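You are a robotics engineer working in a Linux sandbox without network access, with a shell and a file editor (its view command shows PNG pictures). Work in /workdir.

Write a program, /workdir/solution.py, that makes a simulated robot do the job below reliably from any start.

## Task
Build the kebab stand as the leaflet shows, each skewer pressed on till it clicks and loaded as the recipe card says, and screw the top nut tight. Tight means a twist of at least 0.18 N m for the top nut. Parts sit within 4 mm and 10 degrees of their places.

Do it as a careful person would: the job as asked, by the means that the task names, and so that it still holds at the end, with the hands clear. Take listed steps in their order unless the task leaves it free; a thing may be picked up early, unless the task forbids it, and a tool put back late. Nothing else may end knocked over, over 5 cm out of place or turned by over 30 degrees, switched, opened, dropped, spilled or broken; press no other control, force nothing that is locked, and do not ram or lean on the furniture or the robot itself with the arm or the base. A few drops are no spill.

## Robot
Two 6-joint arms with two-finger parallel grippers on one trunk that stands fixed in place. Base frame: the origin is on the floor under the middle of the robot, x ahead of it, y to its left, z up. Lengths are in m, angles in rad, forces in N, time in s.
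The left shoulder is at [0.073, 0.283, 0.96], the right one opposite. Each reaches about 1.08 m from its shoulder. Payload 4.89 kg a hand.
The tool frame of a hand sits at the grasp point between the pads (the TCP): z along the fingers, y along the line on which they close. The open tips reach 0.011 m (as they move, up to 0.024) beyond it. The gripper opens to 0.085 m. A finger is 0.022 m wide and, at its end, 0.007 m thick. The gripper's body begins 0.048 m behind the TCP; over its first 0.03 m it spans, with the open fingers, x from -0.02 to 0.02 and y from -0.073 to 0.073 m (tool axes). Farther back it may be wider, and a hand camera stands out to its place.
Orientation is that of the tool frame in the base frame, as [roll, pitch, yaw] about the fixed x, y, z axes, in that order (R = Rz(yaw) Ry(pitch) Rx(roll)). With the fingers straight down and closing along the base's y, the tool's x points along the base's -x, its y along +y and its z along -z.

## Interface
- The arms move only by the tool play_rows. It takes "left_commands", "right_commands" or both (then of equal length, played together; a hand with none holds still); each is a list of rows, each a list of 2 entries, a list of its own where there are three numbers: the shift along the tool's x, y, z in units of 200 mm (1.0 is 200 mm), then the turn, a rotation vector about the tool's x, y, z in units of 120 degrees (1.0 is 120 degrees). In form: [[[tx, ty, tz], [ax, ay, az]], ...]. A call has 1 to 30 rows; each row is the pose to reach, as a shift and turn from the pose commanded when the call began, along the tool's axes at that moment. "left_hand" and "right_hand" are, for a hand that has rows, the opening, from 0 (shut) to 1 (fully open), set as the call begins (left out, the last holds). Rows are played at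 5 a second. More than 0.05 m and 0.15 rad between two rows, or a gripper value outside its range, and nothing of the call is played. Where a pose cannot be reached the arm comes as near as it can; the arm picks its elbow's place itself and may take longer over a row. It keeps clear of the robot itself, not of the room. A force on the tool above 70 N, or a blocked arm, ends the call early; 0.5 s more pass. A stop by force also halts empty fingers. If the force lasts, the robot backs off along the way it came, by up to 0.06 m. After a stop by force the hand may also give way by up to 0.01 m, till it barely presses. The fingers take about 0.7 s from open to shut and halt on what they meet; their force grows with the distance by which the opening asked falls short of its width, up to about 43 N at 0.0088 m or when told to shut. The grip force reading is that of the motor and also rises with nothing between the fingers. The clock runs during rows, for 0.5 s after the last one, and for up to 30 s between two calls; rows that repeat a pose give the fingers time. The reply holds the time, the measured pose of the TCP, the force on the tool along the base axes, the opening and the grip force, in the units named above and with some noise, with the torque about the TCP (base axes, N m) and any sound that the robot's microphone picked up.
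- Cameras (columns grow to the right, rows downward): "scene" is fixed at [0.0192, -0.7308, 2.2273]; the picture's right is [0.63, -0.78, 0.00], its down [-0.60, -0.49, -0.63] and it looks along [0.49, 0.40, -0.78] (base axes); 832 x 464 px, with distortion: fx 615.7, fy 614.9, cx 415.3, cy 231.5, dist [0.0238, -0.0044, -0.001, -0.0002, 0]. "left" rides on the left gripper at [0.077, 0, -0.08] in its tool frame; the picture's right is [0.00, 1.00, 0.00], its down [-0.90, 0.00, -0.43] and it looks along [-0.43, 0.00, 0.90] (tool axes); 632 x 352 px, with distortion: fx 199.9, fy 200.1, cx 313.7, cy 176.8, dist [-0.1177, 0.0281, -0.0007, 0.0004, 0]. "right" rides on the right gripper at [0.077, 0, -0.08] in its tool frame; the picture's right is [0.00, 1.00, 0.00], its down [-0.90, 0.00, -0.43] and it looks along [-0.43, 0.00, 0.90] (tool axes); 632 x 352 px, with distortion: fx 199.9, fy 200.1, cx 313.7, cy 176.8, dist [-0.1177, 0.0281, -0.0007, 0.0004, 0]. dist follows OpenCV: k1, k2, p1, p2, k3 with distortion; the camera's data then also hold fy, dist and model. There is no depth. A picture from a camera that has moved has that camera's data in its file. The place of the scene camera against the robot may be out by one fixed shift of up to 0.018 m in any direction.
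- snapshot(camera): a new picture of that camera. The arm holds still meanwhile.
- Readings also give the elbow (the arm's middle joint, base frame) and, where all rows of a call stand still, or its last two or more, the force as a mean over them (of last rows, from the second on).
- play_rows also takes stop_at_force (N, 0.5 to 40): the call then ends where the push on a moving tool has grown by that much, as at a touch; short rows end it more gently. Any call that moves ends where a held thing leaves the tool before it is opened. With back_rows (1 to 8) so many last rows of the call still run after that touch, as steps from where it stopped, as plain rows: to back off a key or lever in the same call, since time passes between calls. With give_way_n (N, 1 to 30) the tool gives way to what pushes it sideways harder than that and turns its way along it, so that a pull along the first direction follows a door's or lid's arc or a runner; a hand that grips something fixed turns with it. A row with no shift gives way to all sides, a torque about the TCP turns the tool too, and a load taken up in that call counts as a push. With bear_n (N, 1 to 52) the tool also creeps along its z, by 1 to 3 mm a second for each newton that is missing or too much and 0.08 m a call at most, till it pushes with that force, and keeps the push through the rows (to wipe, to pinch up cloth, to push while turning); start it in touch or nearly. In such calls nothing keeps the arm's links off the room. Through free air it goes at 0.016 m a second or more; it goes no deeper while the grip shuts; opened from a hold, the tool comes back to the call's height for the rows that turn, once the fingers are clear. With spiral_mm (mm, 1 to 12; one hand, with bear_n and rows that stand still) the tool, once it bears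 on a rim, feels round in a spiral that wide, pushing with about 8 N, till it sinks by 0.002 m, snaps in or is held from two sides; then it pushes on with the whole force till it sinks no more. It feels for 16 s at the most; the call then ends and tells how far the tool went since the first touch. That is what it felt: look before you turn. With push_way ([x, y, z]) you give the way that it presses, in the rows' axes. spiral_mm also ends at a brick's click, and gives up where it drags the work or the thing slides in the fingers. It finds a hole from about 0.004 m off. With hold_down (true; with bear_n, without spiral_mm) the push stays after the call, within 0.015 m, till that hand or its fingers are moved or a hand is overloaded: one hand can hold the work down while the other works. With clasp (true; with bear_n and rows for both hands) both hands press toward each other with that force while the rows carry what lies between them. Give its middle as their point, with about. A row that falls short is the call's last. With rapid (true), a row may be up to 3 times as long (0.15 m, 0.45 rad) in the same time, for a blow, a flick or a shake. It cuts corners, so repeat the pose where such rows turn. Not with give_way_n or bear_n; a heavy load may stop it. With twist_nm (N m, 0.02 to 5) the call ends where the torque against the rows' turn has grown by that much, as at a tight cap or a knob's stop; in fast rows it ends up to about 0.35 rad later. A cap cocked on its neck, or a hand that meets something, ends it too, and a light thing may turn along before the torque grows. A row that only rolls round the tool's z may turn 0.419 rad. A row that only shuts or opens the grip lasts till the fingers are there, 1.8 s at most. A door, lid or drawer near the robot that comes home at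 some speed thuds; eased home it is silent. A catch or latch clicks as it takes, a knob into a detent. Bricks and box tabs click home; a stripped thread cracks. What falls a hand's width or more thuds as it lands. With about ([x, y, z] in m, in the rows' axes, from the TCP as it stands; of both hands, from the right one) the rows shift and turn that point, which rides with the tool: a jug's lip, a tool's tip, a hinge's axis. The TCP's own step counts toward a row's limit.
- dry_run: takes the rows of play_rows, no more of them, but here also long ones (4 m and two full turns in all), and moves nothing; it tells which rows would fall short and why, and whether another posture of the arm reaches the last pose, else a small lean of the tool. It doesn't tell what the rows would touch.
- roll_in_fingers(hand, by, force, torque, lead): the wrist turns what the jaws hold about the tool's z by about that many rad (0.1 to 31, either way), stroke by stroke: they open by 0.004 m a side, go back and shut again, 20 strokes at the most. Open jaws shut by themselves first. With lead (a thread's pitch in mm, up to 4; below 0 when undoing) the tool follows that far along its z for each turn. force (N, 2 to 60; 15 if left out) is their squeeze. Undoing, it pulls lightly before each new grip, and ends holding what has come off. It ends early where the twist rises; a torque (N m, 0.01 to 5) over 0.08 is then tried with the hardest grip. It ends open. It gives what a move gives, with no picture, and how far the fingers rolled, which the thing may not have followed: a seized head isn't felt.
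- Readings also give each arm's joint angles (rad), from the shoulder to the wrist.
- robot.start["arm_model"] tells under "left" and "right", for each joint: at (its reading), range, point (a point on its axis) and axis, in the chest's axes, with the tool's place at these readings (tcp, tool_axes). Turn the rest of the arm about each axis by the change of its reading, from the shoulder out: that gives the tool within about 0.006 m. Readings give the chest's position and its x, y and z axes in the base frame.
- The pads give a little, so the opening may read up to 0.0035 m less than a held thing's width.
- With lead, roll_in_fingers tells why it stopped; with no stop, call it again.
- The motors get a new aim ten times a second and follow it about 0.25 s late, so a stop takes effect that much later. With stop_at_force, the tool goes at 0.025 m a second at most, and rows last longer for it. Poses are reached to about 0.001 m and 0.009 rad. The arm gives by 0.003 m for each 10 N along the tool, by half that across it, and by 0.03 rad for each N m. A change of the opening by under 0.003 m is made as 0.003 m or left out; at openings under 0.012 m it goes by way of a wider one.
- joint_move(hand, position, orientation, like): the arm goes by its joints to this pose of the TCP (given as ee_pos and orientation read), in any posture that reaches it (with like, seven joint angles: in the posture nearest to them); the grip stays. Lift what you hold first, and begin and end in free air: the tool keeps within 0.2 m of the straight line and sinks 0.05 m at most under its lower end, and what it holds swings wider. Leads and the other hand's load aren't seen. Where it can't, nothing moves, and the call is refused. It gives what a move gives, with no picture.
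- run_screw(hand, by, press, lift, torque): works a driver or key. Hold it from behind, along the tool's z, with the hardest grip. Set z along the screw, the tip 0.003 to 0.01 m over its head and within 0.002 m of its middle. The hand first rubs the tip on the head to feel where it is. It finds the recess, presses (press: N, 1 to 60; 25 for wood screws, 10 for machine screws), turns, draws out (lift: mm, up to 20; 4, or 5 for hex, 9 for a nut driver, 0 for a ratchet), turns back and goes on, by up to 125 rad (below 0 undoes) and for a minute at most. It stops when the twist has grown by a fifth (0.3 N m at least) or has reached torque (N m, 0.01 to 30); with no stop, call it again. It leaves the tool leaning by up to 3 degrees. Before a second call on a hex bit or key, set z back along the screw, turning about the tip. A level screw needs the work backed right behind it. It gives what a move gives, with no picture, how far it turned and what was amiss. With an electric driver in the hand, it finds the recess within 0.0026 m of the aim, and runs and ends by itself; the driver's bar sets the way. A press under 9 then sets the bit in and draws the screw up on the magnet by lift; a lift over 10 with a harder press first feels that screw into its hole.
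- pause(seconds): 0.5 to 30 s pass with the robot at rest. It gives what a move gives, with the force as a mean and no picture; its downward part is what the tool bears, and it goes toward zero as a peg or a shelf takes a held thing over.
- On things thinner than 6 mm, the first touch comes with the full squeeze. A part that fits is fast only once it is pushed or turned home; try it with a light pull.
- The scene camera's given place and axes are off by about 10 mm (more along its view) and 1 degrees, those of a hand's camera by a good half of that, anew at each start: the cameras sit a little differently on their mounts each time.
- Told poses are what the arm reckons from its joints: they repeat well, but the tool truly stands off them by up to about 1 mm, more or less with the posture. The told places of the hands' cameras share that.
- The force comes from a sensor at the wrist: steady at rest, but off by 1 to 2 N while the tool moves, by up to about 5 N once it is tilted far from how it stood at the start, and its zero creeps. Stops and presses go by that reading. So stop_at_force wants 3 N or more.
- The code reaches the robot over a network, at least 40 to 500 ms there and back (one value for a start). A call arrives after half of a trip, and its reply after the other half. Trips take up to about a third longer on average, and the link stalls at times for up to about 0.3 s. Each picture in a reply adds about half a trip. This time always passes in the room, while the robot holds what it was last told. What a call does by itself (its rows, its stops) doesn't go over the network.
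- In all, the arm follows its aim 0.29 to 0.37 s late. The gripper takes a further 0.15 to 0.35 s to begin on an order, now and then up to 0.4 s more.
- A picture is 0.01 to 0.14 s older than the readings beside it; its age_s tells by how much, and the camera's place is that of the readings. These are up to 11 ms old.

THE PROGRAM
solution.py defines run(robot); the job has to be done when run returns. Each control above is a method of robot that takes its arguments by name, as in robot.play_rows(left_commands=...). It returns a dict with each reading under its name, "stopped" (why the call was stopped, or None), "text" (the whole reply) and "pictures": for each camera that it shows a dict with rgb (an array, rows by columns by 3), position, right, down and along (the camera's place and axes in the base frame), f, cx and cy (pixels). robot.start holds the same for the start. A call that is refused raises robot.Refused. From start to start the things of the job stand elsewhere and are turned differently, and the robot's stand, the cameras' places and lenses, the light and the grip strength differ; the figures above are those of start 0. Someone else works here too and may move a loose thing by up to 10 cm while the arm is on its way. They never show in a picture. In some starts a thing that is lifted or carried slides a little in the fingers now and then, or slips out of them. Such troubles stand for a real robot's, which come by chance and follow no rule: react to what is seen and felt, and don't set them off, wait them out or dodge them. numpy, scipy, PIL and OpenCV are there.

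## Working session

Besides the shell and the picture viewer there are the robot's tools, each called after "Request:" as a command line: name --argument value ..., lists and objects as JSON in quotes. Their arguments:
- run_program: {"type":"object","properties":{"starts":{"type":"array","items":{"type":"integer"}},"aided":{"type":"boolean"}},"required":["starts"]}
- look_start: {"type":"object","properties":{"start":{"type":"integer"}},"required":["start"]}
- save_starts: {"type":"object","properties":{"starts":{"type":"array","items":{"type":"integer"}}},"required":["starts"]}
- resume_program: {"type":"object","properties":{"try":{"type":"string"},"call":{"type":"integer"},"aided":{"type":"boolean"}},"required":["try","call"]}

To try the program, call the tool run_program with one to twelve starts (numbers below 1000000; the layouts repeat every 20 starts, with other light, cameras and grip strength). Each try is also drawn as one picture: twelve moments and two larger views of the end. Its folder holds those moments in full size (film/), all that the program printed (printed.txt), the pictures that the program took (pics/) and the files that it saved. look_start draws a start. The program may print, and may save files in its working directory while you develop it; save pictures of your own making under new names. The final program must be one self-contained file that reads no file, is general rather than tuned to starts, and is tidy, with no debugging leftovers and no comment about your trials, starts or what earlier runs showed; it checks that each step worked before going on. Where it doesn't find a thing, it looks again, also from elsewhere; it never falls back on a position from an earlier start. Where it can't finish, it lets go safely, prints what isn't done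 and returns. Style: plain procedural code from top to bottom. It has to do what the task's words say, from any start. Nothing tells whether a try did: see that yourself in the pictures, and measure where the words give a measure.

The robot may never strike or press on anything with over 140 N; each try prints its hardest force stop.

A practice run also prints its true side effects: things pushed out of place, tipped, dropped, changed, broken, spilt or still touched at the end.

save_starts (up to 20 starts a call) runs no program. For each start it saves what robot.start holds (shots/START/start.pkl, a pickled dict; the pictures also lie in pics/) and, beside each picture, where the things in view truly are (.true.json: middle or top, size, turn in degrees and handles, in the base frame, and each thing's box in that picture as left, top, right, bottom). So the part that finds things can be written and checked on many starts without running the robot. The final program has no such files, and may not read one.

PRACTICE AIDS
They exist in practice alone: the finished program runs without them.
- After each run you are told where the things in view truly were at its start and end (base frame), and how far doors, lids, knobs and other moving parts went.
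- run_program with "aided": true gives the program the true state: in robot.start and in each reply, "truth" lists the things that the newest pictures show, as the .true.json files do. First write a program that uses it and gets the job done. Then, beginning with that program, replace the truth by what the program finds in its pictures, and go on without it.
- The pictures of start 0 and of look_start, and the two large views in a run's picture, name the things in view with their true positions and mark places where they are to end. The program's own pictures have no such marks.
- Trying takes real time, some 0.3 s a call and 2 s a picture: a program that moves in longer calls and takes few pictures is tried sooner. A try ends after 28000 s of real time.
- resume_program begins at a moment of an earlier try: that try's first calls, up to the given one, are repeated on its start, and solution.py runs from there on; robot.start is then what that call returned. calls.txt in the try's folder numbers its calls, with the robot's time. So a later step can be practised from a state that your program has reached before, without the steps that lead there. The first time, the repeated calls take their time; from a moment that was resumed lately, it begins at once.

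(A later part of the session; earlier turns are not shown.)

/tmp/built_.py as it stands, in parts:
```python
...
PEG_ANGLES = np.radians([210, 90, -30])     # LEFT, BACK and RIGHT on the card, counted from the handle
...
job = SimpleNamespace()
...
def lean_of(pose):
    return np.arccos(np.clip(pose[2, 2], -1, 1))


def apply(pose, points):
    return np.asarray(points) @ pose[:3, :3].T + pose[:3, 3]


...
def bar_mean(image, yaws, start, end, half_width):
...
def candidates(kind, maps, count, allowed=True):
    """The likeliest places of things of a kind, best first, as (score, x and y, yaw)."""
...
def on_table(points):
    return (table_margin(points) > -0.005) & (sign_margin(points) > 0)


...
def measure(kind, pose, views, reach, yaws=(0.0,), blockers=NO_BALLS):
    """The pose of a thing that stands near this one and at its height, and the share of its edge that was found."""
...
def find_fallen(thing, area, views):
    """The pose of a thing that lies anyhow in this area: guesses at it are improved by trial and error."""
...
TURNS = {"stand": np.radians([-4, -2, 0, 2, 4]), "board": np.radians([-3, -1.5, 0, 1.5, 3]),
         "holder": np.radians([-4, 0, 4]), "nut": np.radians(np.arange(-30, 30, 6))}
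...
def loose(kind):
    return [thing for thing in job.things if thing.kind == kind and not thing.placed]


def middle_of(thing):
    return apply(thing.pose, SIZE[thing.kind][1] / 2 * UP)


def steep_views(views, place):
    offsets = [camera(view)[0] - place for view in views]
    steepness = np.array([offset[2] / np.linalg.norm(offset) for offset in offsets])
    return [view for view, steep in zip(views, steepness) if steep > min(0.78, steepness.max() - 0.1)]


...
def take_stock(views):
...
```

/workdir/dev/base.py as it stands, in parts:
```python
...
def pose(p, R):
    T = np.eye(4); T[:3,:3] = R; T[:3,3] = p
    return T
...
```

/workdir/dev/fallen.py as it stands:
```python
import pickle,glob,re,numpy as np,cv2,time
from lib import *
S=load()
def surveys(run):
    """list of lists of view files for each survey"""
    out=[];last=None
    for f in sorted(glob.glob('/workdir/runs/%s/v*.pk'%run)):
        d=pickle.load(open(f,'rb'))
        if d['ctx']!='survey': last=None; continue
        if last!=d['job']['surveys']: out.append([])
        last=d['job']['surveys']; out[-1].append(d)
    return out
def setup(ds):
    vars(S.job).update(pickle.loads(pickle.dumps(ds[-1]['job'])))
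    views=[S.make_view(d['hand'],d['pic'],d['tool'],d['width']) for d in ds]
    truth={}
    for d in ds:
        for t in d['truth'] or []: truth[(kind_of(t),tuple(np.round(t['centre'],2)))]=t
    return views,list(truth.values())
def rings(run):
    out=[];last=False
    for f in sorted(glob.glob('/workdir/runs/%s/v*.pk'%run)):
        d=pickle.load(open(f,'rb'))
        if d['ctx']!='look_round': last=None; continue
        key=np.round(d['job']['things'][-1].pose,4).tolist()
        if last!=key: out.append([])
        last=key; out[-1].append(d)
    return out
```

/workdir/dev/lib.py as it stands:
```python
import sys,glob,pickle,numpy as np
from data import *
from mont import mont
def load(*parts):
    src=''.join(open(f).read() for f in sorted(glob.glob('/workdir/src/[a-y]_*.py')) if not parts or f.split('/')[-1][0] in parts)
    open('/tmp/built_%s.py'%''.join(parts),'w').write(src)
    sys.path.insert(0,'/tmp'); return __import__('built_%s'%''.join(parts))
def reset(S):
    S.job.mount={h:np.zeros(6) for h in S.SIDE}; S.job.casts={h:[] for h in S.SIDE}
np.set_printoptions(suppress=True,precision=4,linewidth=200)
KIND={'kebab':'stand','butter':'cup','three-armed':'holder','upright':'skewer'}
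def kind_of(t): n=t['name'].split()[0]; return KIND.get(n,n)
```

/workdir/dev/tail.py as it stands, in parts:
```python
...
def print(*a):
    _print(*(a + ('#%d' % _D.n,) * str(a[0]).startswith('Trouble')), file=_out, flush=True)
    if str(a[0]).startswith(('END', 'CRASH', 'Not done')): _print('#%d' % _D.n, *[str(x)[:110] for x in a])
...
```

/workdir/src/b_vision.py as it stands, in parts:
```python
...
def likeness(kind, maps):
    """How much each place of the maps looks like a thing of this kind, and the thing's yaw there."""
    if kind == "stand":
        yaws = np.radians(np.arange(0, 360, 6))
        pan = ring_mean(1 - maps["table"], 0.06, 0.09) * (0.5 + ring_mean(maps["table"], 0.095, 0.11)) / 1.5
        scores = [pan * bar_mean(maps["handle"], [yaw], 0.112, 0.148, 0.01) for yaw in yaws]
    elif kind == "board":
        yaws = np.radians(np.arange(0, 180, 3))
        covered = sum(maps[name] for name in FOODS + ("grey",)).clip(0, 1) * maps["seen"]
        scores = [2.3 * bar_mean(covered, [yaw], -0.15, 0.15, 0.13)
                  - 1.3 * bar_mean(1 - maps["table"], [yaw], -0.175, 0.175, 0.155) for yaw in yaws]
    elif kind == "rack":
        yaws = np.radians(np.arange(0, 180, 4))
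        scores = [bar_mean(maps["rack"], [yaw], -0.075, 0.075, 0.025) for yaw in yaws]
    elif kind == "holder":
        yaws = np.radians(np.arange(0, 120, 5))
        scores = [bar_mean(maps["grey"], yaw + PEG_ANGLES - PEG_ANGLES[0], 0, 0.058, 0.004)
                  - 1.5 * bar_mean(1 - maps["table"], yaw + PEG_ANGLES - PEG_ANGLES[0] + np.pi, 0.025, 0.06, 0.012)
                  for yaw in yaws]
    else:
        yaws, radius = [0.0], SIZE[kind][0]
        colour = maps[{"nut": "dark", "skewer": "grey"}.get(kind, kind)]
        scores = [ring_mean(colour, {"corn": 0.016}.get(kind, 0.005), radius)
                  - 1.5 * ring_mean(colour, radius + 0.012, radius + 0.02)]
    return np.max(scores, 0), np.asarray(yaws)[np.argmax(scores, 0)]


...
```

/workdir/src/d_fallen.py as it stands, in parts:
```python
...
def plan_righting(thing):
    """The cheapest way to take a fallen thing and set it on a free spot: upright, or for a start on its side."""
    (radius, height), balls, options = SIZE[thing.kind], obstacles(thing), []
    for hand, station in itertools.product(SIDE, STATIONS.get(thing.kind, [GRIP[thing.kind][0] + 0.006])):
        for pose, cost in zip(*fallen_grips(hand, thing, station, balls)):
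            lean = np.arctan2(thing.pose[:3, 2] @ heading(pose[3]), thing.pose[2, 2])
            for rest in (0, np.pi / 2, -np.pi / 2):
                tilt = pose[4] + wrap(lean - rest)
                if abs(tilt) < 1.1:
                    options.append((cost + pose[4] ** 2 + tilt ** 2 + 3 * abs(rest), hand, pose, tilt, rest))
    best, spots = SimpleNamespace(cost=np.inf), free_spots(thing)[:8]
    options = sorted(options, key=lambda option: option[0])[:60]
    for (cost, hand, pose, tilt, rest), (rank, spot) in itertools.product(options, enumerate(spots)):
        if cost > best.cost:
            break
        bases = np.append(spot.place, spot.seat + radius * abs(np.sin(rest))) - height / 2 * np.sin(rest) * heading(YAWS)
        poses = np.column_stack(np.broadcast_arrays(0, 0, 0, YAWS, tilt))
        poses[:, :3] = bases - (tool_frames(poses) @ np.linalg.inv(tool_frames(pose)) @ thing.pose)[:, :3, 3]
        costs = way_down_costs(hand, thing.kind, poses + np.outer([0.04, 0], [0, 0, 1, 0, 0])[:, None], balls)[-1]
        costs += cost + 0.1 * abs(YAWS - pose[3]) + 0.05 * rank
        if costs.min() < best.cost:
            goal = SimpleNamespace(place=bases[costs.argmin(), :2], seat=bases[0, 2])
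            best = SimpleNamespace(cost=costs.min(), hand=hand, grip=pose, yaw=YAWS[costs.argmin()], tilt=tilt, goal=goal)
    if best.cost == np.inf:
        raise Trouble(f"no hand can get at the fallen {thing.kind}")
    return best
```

```bash
cd /workdir/dev; cat >> fallen.py <<'EOF'
def all_surveys(per_start=3,skip=('013','014')):
    idx=pickle.load(open('/workdir/dev/index.pk','rb')); best={}
    for run,(sv,mount) in idx.items():
        st=run.split('start')[-1]
        if run[:3] not in skip and len(sv)>len(idx[best[st]][0] if st in best else []): best[st]=run
    for st,run in sorted(best.items(),key=lambda a:int(a[0])):
        for k,fs in enumerate(idx[run][0][:per_start]):
            if len(fs)>12: yield run,k,fs,idx[run][1]
def open_survey(fs,mount):
    ds=[pickle.load(open(f,'rb')) for f in fs]; views,truth=setup(ds); S.job.mount=mount
    for t in S.job.things:
        for a in ('peg','plan'): t.__dict__.setdefault(a,None)
    return views,truth
EOF
cat > h2.py <<'EOF'
from fallen import *
import sys
part=int(sys.argv[1])
like=S.likeness
def mk(f):
    def l(kind,maps):
        if kind!='holder': return like(kind,maps)
        yaws=np.radians(np.arange(0,120,5)); a,b=f(maps)
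        sc=[S.bar_mean(a,y+S.PEG_ANGLES-S.PEG_ANGLES[0],0,0.058,0.004)-S.bar_mean(b,y+S.PEG_ANGLES-S.PEG_ANGLES[0]+np.pi,0.025,0.06,0.012) for y in yaws]
        return np.max(sc,0),yaws[np.argmax(sc,0)]
    return l
F=[lambda m:(m['grey'],1.5*(1-m['table'])),lambda m:(m['grey']+0.5*(1-m['table']),1.5*(1-m['table'])+0.5*m['grey'])]
for n,(run,k,fs,mount) in enumerate(all_surveys(2)):
    if n%2!=part: continue
    views,truth=open_survey(fs,mount); S.likeness=mk(F[1])
    cm=S.colour_maps; cache={}
    def c(v,h,*a):
        if h not in cache: cache[h]=cm(v,h,*a)
        return cache[h]
    S.colour_maps=c
    try: S.take_stock(views)
    except S.Trouble as e: print(run,k,e); S.colour_maps=cm; continue
    S.colour_maps=cm; high,low=cache[0.76],cache[0.743]
    allowed=S.on_table(high['grid'])&(np.linalg.norm(high["grid"][..., :2] - S.job.stand.pose[:2, 3], axis=-1) > 0.101)
    out=[]
    for kind,f in (('holder',0),('holder',1),('cup',0),('nut',0)):
        th=S.loose(kind)
        if not th: out.append(kind[:3]+' NONE'); continue
        S.likeness=mk(F[f]); cs=S.candidates(kind,low if kind=='holder' else high,6,allowed)
        good=[s for s,p,y in cs if np.linalg.norm(p-th[0].pose[:2,3])<0.01]; bad=[s for s,p,y in cs if np.linalg.norm(p-th[0].pose[:2,3])>=0.01]
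        q=S.measure(kind,th[0].pose,S.steep_views(views,th[0].pose[:3,3]),0.002,S.TURNS.get(kind,(0.,)))[1]
        out.append('%s %.2f/%.2f q%.2f'%(kind[:3],max(good+[0]),bad[0],q))
    print(run[4:],k,' | '.join(out),''.join(str(sum(t.kind==f for t in S.job.things)) for f in S.FOODS+('skewer',)),flush=True)
EOF
export OMP_NUM_THREADS=1; (python3 h2.py 0 > /tmp/h0.txt 2>&1 &  python3 h2.py 1 > /tmp/h1.txt 2>&1; wait); sort -V /tmp/h0.txt /tmp/h1.txt
```

```text
start0 0 hol 0.94/0.44 q0.98 | hol 1.43/0.67 q0.98 | cup 0.59/0.18 q0.87 | nut 0.93/0.42 q1.00 33333
start0 1 hol 0.95/0.46 q0.99 | hol 1.44/0.69 q0.99 | cup 0.57/0.15 q0.87 | nut 0.94/0.42 q1.00 33333
start1 0 hol 0.92/0.55 q0.98 | hol 1.41/0.64 q0.98 | cup 0.52/0.10 q0.95 | nut 0.79/0.35 q1.00 33333
start2 0 hol 0.94/0.44 q0.99 | hol 1.43/0.67 q0.99 | cup 0.72/0.13 q0.92 | nut 0.95/0.32 q1.00 33333
start3 0 hol 0.93/0.44 q0.98 | hol 1.42/0.75 q0.98 | cup 0.75/0.39 q0.98 | nut 0.93/0.38 q0.99 33333
start3 1 hol 0.94/0.45 q0.99 | hol 1.43/0.75 q0.99 | cup 0.78/0.53 q0.88 | nut 0.96/0.35 q1.00 33333
start4 0 hol 0.77/0.35 q0.96 | hol 1.25/0.57 q0.96 | cup 0.74/0.14 q0.92 | nut 0.73/0.47 q0.99 33333
start4 1 hol 0.82/0.36 q0.98 | hol 1.30/0.58 q0.98 | cup 0.73/0.13 q0.93 | nut 0.74/0.42 q0.98 33333
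start5 0 hol 0.92/0.42 q0.99 | hol 1.41/0.65 q0.99 | cup 0.59/0.12 q0.91 | nut 0.78/0.30 q0.97 33333
start5 1 hol 0.92/0.43 q0.98 | hol 1.41/0.72 q0.98 | cup 0.56/0.08 q0.96 | nut 0.77/0.23 q0.94 33333
start6 0 hol 0.86/0.42 q0.99 | hol 1.30/0.64 q0.99 | cup 0.72/0.16 q0.90 | nut 0.90/0.52 q1.00 33333
start6 1 hol 0.91/0.45 q0.98 | hol 1.38/0.68 q0.98 | cup 0.68/0.17 q0.87 | nut 0.83/0.56 q0.99 33332
start7 0 hol 0.92/0.49 q0.99 | hol 1.40/0.79 q0.99 | cup 0.52/0.25 q0.96 | nut 0.97/0.40 q0.98 33333
start8 0 hol 0.76/0.48 q0.98 | hol 1.21/0.81 q0.98 | cup 0.45/0.23 q0.93 | nut 0.56/0.37 q0.97 33333
start8 1 hol 0.75/0.38 q0.98 | hol 1.22/0.66 q0.98 | cup 0.60/0.19 q0.95 | nut 0.72/0.53 q0.99 33333
start9 0 hol 0.69/0.41 q0.96 | hol 1.10/0.62 q0.96 | cup 0.63/0.16 q0.91 | nut 0.90/0.48 q0.86 33333
start9 1 hol 0.65/0.40 q0.98 | hol 1.05/0.63 q0.98 | cup 0.58/0.12 q0.92 | nut 0.93/0.46 q0.98 33333
start10 0 hol 0.96/0.76 q0.99 | hol 1.46/0.71 q0.99 | cup 0.52/0.15 q0.97 | nut 0.83/0.33 q1.00 33333
start10 1 hol 0.95/0.71 q0.99 | hol 1.45/0.71 q0.99 | cup 0.72/0.12 q0.96 | nut 0.79/0.31 q1.00 33333
start11 0 hol 0.91/0.42 q0.98 | hol 1.39/0.69 q0.98 | cup 0.56/0.21 q0.97 | nut 0.85/0.33 q1.00 33333
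start11 1 hol 0.91/0.54 q0.99 | hol 1.40/0.82 q0.99 | cup 0.55/0.14 q0.98 | nut 0.93/0.32 q1.00 33333
start12 0 hol 0.82/0.41 q0.97 | hol 1.26/0.63 q0.97 | cup 0.61/0.12 q0.97 | nut 0.91/0.45 q1.00 33333
start12 1 hol 0.90/0.42 q0.96 | hol 1.37/0.65 q0.96 | cup 0.58/0.13 q0.99 | nut 0.87/0.39 q1.00 33333
start13 0 hol 0.89/0.46 q1.00 | hol 1.37/0.70 q1.00 | cup 0.54/0.22 q0.97 | nut 0.89/0.30 q0.97 33333
start13 1 hol 0.95/0.47 q0.98 | hol 1.44/0.71 q0.98 | cup 0.62/0.13 q0.97 | nut 0.93/0.34 q1.00 33333
start14 0 hol 0.92/0.44 q0.98 | hol 1.42/0.73 q0.98 | cup 0.62/0.16 q0.93 | nut 0.89/0.29 q0.98 33333
start14 1 hol 0.93/0.44 q0.98 | hol 1.42/0.67 q0.98 | cup 0.55/0.22 q0.93 | nut 0.81/0.29 q0.96 33333
start15 0 hol 0.94/0.43 q0.98 | hol 1.42/0.67 q0.98 | cup 0.55/0.28 q0.95 | nut 0.92/0.51 q0.91 33333
start15 1 hol 0.93/0.64 q0.99 | hol 1.42/0.96 q0.99 | cup 0.77/0.11 q0.96 | nut 0.91/0.40 q0.97 33333
start1001 0 hol 0.93/0.42 q0.99 | hol 1.42/0.64 q0.99 | cup 0.56/0.13 q0.96 | nut 0.91/0.33 q1.00 33333
start1001 1 hol 0.94/0.43 q0.99 | hol 1.43/0.66 q0.99 | cup 0.75/0.17 q0.95 | nut NONE 23332
start1003 0 hol 0.89/0.41 q0.98 | hol 1.37/0.68 q0.98 | cup 0.75/0.31 q0.97 | nut 0.92/0.32 q0.98 33333
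start1003 1 hol NONE | hol NONE | cup NONE | nut NONE 33333
start1004 0 hol 0.89/0.41 q0.98 | hol 1.38/0.63 q0.98 | cup 0.77/0.12 q0.96 | nut 0.77/0.32 q1.00 33333
start1004 1 hol 0.94/0.43 q0.99 | hol 1.43/0.66 q0.99 | cup 0.76/0.11 q0.92 | nut 0.75/0.24 q0.97 33332
start1005 0 hol 0.92/0.42 q0.99 | hol 1.40/0.64 q0.99 | cup 0.59/0.12 q0.94 | nut 0.85/0.32 q0.98 33333
start1005 1 hol 0.93/0.41 q0.99 | hol 1.40/0.65 q0.99 | cup 0.55/0.12 q0.97 | nut 0.82/0.27 q0.96 33333
start1006 0 hol 0.82/0.42 q0.97 | hol 1.25/0.64 q0.97 | cup 0.74/0.14 q0.92 | nut 0.82/0.43 q0.99 33333
start1006 1 hol 0.89/0.45 q0.96 | hol 1.36/0.68 q0.96 | cup 0.72/0.11 q0.94 | nut 0.80/0.35 q0.99 33332
start1008 0 hol 0.95/0.45 q0.99 | hol 1.44/0.70 q0.99 | cup 0.65/0.19 q0.92 | nut 0.93/0.45 q0.98 33333
start1008 1 hol 0.95/0.45 q0.99 | hol 1.45/0.73 q0.99 | cup 0.71/0.18 q0.92 | nut 0.93/0.37 q0.99 33333
start1009 0 hol 0.65/0.66 q0.95 | hol 1.07/0.70 q0.95 | cup 0.54/0.16 q0.93 | nut 0.89/0.32 q0.84 33333
start1009 1 hol 0.61/0.59 q0.91 | hol 1.01/0.82 q0.91 | cup 0.53/0.13 q0.95 | nut 0.95/0.26 q0.98 33332
start1013 0 hol 0.87/0.45 q0.99 | hol 1.32/0.67 q0.99 | cup 0.55/0.40 q0.98 | nut 0.67/0.30 q0.99 33233
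start1013 1 hol 0.93/0.46 q0.99 | hol 1.39/0.68 q0.99 | cup 0.61/0.21 q0.97 | nut 0.90/0.40 q1.00 33333
start1014 0 hol 0.83/0.39 q0.97 | hol 1.31/0.66 q0.97 | cup 0.74/0.13 q0.94 | nut 0.82/0.30 q0.96 33333
start1014 1 hol 0.84/0.41 q0.97 | hol 1.33/0.70 q0.97 | cup 0.73/0.12 q0.96 | nut 0.78/0.28 q0.97 33333
start1015 0 hol 0.90/0.41 q0.99 | hol 1.39/0.67 q0.99 | cup 0.58/0.21 q0.95 | nut 0.90/0.54 q0.95 33333
start1015 1 hol 0.92/0.49 q0.99 | hol 1.40/0.75 q0.99 | cup 0.76/0.14 q0.99 | nut 0.88/0.30 q0.95 33332
start1017 0 hol 0.90/0.42 q0.98 | hol 1.38/0.72 q0.98 | cup 0.65/0.13 q0.81 | nut 0.89/0.35 q1.00 33333
start1017 1 hol 0.92/0.42 q0.99 | hol 1.40/0.69 q0.99 | cup 0.65/0.14 q0.85 | nut 0.93/0.32 q1.00 33333
start1019 0 hol 0.93/0.44 q0.99 | hol 1.41/0.67 q0.99 | cup 0.65/0.16 q0.94 | nut 0.94/0.35 q0.99 33333
start1019 1 hol 0.94/0.44 q1.00 | hol 1.43/0.67 q1.00 | cup 0.65/0.09 q0.97 | nut 0.93/0.36 q0.99 33333
start1022 0 hol 0.85/0.40 q0.99 | hol 1.34/0.63 q0.99 | cup 0.77/0.10 q0.98 | nut 0.85/0.50 q1.00 33333
start1022 1 hol 0.84/0.42 q1.00 | hol 1.32/0.64 q1.00 | cup 0.79/0.10 q0.99 | nut 0.82/0.51 q1.00 33332
start1027 0 hol 0.00/0.98 q0.99 | hol 1.41/0.89 q0.99 | cup 0.53/0.36 q0.96 | nut 0.96/0.50 q0.96 33333
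start1027 1 hol 0.00/0.99 q0.99 | hol 1.42/0.73 q0.99 | cup 0.60/0.49 q0.96 | nut 0.96/0.38 q0.99 33332
start1036 0 hol 0.87/0.38 q0.99 | hol 1.32/0.59 q0.99 | cup 0.63/0.14 q0.88 | nut 0.64/0.49 q0.98 33333
start1036 1 hol 0.88/0.39 q1.00 | hol 1.34/0.66 q1.00 | cup 0.59/0.14 q0.90 | nut 0.89/0.39 q0.99 33333
start1038 0 hol 0.75/0.47 q0.97 | hol 1.23/0.78 q0.97 | cup 0.62/0.31 q0.95 | nut 0.56/0.59 q0.93 33333
start1038 1 hol 0.74/0.45 q0.99 | hol 1.20/0.77 q0.99 | cup 0.59/0.21 q0.97 | nut 0.66/0.56 q0.97 33332
```

```bash
cd /workdir; python3 - <<'EOF'
import re
def sub(f,a,b):
    s=open(f).read(); assert s.count(a)==1,(f,a,s.count(a)); open(f,'w').write(s.replace(a,b))
sub('src/b_vision.py','''        yaws = np.radians(np.arange(0, 120, 5))
        scores = [bar_mean(maps["grey"], yaw + PEG_ANGLES - PEG_ANGLES[0], 0, 0.058, 0.004)
                  - 1.5 * bar_mean(1 - maps["table"], yaw + PEG_ANGLES - PEG_ANGLES[0] + np.pi, 0.025, 0.06, 0.012)
                  for yaw in yaws]
''','''        yaws, arms, covered = np.radians(np.arange(0, 120, 5)), np.radians([0, 120, 240]), 1 - maps["table"]
        scores = [bar_mean(maps["grey"] + 0.5 * covered, yaw + arms, 0, 0.058, 0.004)
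                  - bar_mean(0.5 * maps["grey"] + 1.5 * covered, yaw + arms + np.pi, 0.025, 0.06, 0.012)
                  for yaw in yaws]
''')
sub('src/d_fallen.py','tilt ** 2 + 3 * abs(rest)','tilt ** 2 + 6 * abs(rest)')
EOF
for r in 1004 1015; do grep -n "RIGHTING\|FIND\|Trouble\|DROP\|ODD" runs/038_start$r/log.txt | cut -c1-170; echo; done
```

```text
16:DROP skewer #58 [ 0.7245 -0.1498  0.9109 -0.6946  0.003 ] True
28:  #101 FIND skewer views 18 score 0.34 mid [ 0.676 -0.226  0.808] lean 1 az 101 err [ 67.6 -44.4  -3.1] tilt 0 149s
38:DROP corn #131 [ 0.7528  0.0358  0.9225  2.0943 -0.078 ] True
58:DROP nut #184 [ 0.7367 -0.2373  0.8964  1.9686 -0.004 ] True
70:  #227 FIND nut views 18 score 0.64 mid [ 0.829 -0.294  0.755] lean 179 az -76 no truth 4s
72:  #243 FIND nut views 6 score 1.01 mid [ 0.829 -0.293  0.755] lean 179 az -90 no truth 3s
73:  #243 RIGHTING right [ 0.823 -0.293  0.769] yaw 0 tilt 30 -> yaw -80 tilt -60 at [ 0.882 -0.134] seat 0.757 cost 6.7 8s
82:  #271 FIND nut views 6 score 0.71 mid [ 0.887 -0.119  0.756] lean 90 az 101 no truth 3s
83:  #271 RIGHTING left [ 0.884 -0.103  0.771] yaw 101 tilt -45 -> yaw 20 tilt 45 at [0.66 0.12] seat 0.740 cost 1.7 3s
101:DROP skewer #318 [0.754  0.0352 0.9229 1.9216 0.002 ] True
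108:ODD #324 skewer [0.72, 0.045, 0.81] tilt 0 yaw -59.0 [0.744, 0.876] pan
114:  #361 FIND skewer views 18 score 0.20 mid [0.735 0.077 0.797] lean 40 az -128 err [ 14.7  32.5 -12.7] tilt 0 53s
116:  #374 FIND skewer views 6 score 0.33 mid [0.735 0.067 0.788] lean 56 az -117 err [ 15.   22.4 -21.5] tilt 0 19s
117:  #374 RIGHTING left [0.736 0.07  0.801] yaw 63 tilt 7 -> yaw 80 tilt -48 at [0.92 0.08] seat 0.740 cost 1.2 2s
122:Trouble the fingers have not got the skewer #379
132:  #419 FIND skewer views 17 score 0.28 mid [0.735 0.071 0.791] lean 51 az -120 err [ 15.2  25.6 -18.7] tilt 0 60s
134:  #435 FIND skewer views 6 score 0.31 mid [0.72  0.046 0.812] lean 1 az 75 err [0.3 0.8 1.6] tilt 0 28s
135:  #435 RIGHTING left [0.718 0.046 0.832] yaw 0 tilt 7 -> yaw 0 tilt 8 at [0.92 0.08] seat 0.740 cost 0.3 9s
144:  #463 FIND nut views 17 score 0.75 mid [0.659 0.118 0.753] lean 0 az -169 no truth 4s
154:DROP tomato #487 [ 0.7895 -0.0461  0.9233 -0.6966 -0.002 ] True
161:ODD #493 tomato [0.798, 0.022, 0.755] tilt 180 yaw 7.0 [0.744, 0.766] pan
167:  #530 FIND tomato views 18 score 1.21 mid [0.799 0.021 0.755] lean 1 az -176 err [ 0.5 -0.6 -0. ] tilt 180 4s
169:  #546 FIND tomato views 6 score 1.41 mid [0.798 0.022 0.755] lean 0 az 106 err [0.4 0.2 0.2] tilt 180 1s
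170:  #546 RIGHTING left [0.802 0.025 0.777] yaw 30 tilt -22 -> yaw 30 tilt -22 at [0.66 0.12] seat 0.740 cost 6.6 1s
178:  #576 FIND tomato views 6 score 0.41 mid [0.666 0.111 0.765] lean 89 az -141 err [  6.3  -9.  -15.6] tilt 180 1s
179:  #576 RIGHTING left [0.657 0.104 0.781] yaw 39 tilt 30 -> yaw 70 tilt -59 at [0.62 0.06] seat 0.740 cost 1.9 2s
182:Trouble the fingers met something on their way to the fallen tomato #581
187:ODD #586 tomato [0.662, 0.118, 0.781] tilt 180 yaw 7.0 [0.77, 0.792] 
193:  #623 FIND tomato views 18 score 0.75 mid [0.661 0.12  0.771] lean 51 az -121 err [-0.5  1.5 -9.8] tilt 180 6s
195:  #640 FIND tomato views 6 score 0.39 mid [0.661 0.118 0.758] lean 90 az -156 err [ -1.2   0.4 -23. ] tilt 180 1s
196:  #640 RIGHTING left [0.65  0.114 0.774] yaw 24 tilt 30 -> yaw 70 tilt -60 at [0.62 0.06] seat 0.740 cost 2.0 2s
205:  #666 FIND tomato views 6 score 1.21 mid [0.629 0.082 0.76 ] lean 90 az -115 err [ 0.2  0.7 -0. ] tilt 90 1s
206:  #666 RIGHTING left [0.624 0.071 0.776] yaw 65 tilt 30 -> yaw 80 tilt -60 at [0.62 0.1 ] seat 0.740 cost 1.9 2s
215:  #694 FIND nut views 18 score 0.45 mid [0.779 0.473 0.756] lean 90 az -2 no truth 4s
217:  #707 FIND nut views 6 score 0.41 mid [0.881 0.37  0.756] lean 89 az 90 no truth 1s
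218:  #707 RIGHTING left [0.88  0.391 0.775] yaw -90 tilt 45 -> yaw -90 tilt -44 at [0.82 0.2 ] seat 0.748 cost 3.0 3s
223:Trouble the fingers have not got the nut #713
233:  #753 FIND nut views 17 score 0.65 mid [0.665 0.119 0.753] lean 0 az 70 no truth 4s
243:DROP onion #783 [ 0.7325  0.2107  0.8964 -2.6196  0.    ] True
250:ODD #790 onion [0.694, 0.238, 0.756] tilt 180 yaw 148.0 [0.748, 0.765] 
256:  #827 FIND nut views 18 score 0.62 mid [0.665 0.119 0.753] lean 0 az 107 no truth 5s

16:DROP skewer #59 [ 0.9679 -0.1527  0.9223  0.1727  0.262 ] True
23:ODD #65 tomato [0.685, 0.251, 0.757] tilt 27 yaw 15.0 [0.737, 0.778] 
29:  #102 FIND skewer views 18 score 0.19 mid [ 0.951 -0.146  0.81 ] lean 2 az -41 err [237.1 160.7  -1.2] tilt 0 151s
31:  #118 FIND skewer views 6 score 0.32 mid [ 0.859 -0.114  0.753] lean 91 az 49 err [145.1 193.1 -58.3] tilt 0 32s
32:Trouble no hand can get at the fallen skewer #118
42:  #157 FIND skewer views 17 score 0.28 mid [ 0.952 -0.147  0.809] lean 2 az -29 err [238.2 160.1  -1.7] tilt 0 101s
44:  #173 FIND skewer views 6 score 0.33 mid [ 0.858 -0.115  0.753] lean 90 az 50 err [144.4 192.3 -57.7] tilt 0 14s
45:Trouble no hand can get at the fallen skewer #173
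54:  #214 FIND skewer views 18 score 0.27 mid [ 0.952 -0.146  0.809] lean 0 az -40 err [237.5 160.8  -2. ] tilt 0 52s
56:  #230 FIND skewer views 6 score 0.32 mid [ 0.854 -0.12   0.754] lean 102 az 54 err [140.2 187.3 -56.9] tilt 0 15s
57:Trouble no hand can get at the fallen skewer #230
```

```bash
cd /workdir/dev; cat > h3.py <<'EOF'
from fallen import *
import sys
for run in sys.argv[1:]:
    sv=surveys(run); first=setup(sv[0])[0]
    for ring in rings(run):
        th=ring[-1]['job']['things'][-1]
        before=[s for s in sv if s[-1]['n']<ring[0]['n']][-1]
        if th.kind!='skewer' or ring[0]['n']-before[-1]['n']>12: continue
        old,_=setup(before); views,truth=setup(ring); S.job.first_views=first; th=S.job.things[-1]
        area=np.repeat(S.middle_of(th)[:2], 2) + [-0.1, 0.1, -0.1, 0.1]
        out=[]
        for vs in (views,views+old):
            t0=time.time()
            try: p=S.find_fallen(th,area,vs); out.append('%.2f %s %.0f %.0fs'%(S.job.score,S.apply(p,[0,0,0.066]).round(3),np.degrees(S.lean_of(p)),time.time()-t0))
            except S.Trouble: out.append('fail %.2f'%S.job.score)
        print(run[4:],ring[0]['n'],S.middle_of(th).round(3),'%.0f'%np.degrees(S.lean_of(th.pose)),'|',' | '.join(out),flush=True)
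EOF
export OMP_NUM_THREADS=1; (timeout 560 python3 h3.py 038_start1015 038_start1006 038_start1009 038_start1013 > /tmp/h0.txt 2>&1 &  timeout 560 python3 h3.py 038_start1004 038_start1017 038_start1038 038_start1027 > /tmp/h1.txt 2>&1; wait); cat /tmp/h0.txt /tmp/h1.txt
```

```text
start1015 108 [ 0.951 -0.146  0.81 ] 2 | 0.33 [ 0.856 -0.117  0.753] 101 12s | 0.30 [ 0.95  -0.146  0.809] 1 19s
start1015 163 [ 0.952 -0.147  0.809] 2 | 0.33 [ 0.859 -0.115  0.753] 90 11s | 0.30 [ 0.951 -0.146  0.809] 0 17s
start1015 220 [ 0.952 -0.146  0.809] 0 | 0.29 [ 0.951 -0.146  0.812] 1 10s | 0.31 [ 0.951 -0.146  0.81 ] 1 19s
start1006 105 [ 0.636 -0.256  0.759] 82 | 0.55 [ 0.636 -0.257  0.759] 82 11s | 0.50 [ 0.636 -0.257  0.759] 82 22s
start1006 170 [ 0.597 -0.248  0.748] 95 | 0.63 [ 0.597 -0.247  0.748] 95 12s | 0.58 [ 0.597 -0.248  0.748] 95 20s
start1006 499 [ 0.765 -0.248  0.806] 0 | 0.54 [ 0.765 -0.248  0.806] 0 8s | 0.50 [ 0.765 -0.248  0.806] 0 14s
start1009 106 [ 0.617 -0.688  0.8  ] 39 | 0.22 [ 0.609 -0.592  0.797] 40 6s | 0.16 [ 0.608 -0.592  0.797] 40 8s
start1009 167 [ 0.779 -0.153  0.811] 1 | 0.44 [ 0.779 -0.153  0.811] 0 10s | 0.44 [ 0.779 -0.153  0.81 ] 0 20s
start1009 440 [ 0.882 -0.263  0.805] 0 | 0.30 [ 0.879 -0.265  0.806] 1 7s | 0.37 [ 0.883 -0.263  0.805] 0 13s
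start1013 147 [ 0.819 -0.234  0.806] 1 | 0.53 [ 0.82  -0.235  0.808] 0 15s | 0.49 [ 0.82  -0.235  0.807] 0 26s
start1004 107 [ 0.676 -0.226  0.808] 1 | 0.53 [ 0.676 -0.226  0.808] 1 12s | 0.49 [ 0.675 -0.226  0.808] 0 20s
start1004 364 [0.735 0.077 0.797] 40 | 0.31 [0.72  0.046 0.812] 1 14s | 0.24 [0.72  0.045 0.812] 1 26s
start1004 425 [0.735 0.071 0.791] 51 | 0.36 [0.737 0.067 0.791] 55 15s | 0.32 [0.734 0.068 0.79 ] 55 26s
start1017 159 [ 0.74  -0.312  0.819] 0 | 0.50 [ 0.74  -0.312  0.816] 1 13s | 0.41 [ 0.74  -0.312  0.816] 1 22s
start1017 465 [ 0.79  -0.206  0.748] 96 | 0.80 [ 0.79  -0.208  0.748] 92 11s | 0.75 [ 0.79  -0.208  0.748] 93 19s
start1038 105 [ 0.671 -0.401  0.761] 106 | 0.33 [ 0.67  -0.39   0.752] 101 11s | 0.32 [ 0.672 -0.393  0.75 ] 97 18s
start1038 160 [ 0.663 -0.374  0.748] 92 | 0.30 [ 0.672 -0.392  0.751] 99 12s | 0.30 [ 0.672 -0.391  0.751] 97 19s
start1038 217 [ 0.672 -0.394  0.749] 98 | 0.32 [ 0.669 -0.393  0.757] 86 13s | 0.33 [ 0.672 -0.392  0.749] 97 22s
start1038 543 [ 0.871 -0.334  0.748] 92 | 0.68 [ 0.872 -0.336  0.748] 93 12s | 0.61 [ 0.871 -0.334  0.748] 93 19s
start1027 107 [ 0.755 -0.243  0.809] 1 | 0.39 [ 0.755 -0.243  0.81 ] 0 11s | 0.39 [ 0.755 -0.243  0.81 ] 0 17s
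start1027 391 [ 0.66  -0.403  0.759] 82 | 0.91 [ 0.66  -0.404  0.759] 82 10s | 0.93 [ 0.66  -0.403  0.759] 82 16s
start1027 542 [ 0.801 -0.439  0.748] 96 | 0.88 [ 0.801 -0.439  0.748] 95 10s | 0.85 [ 0.801 -0.439  0.748] 96 17s
start1027 694 [ 0.802 -0.441  0.747] 96 | 0.92 [ 0.802 -0.44   0.747] 93 10s | 0.91 [ 0.802 -0.441  0.747] 94 16s
```

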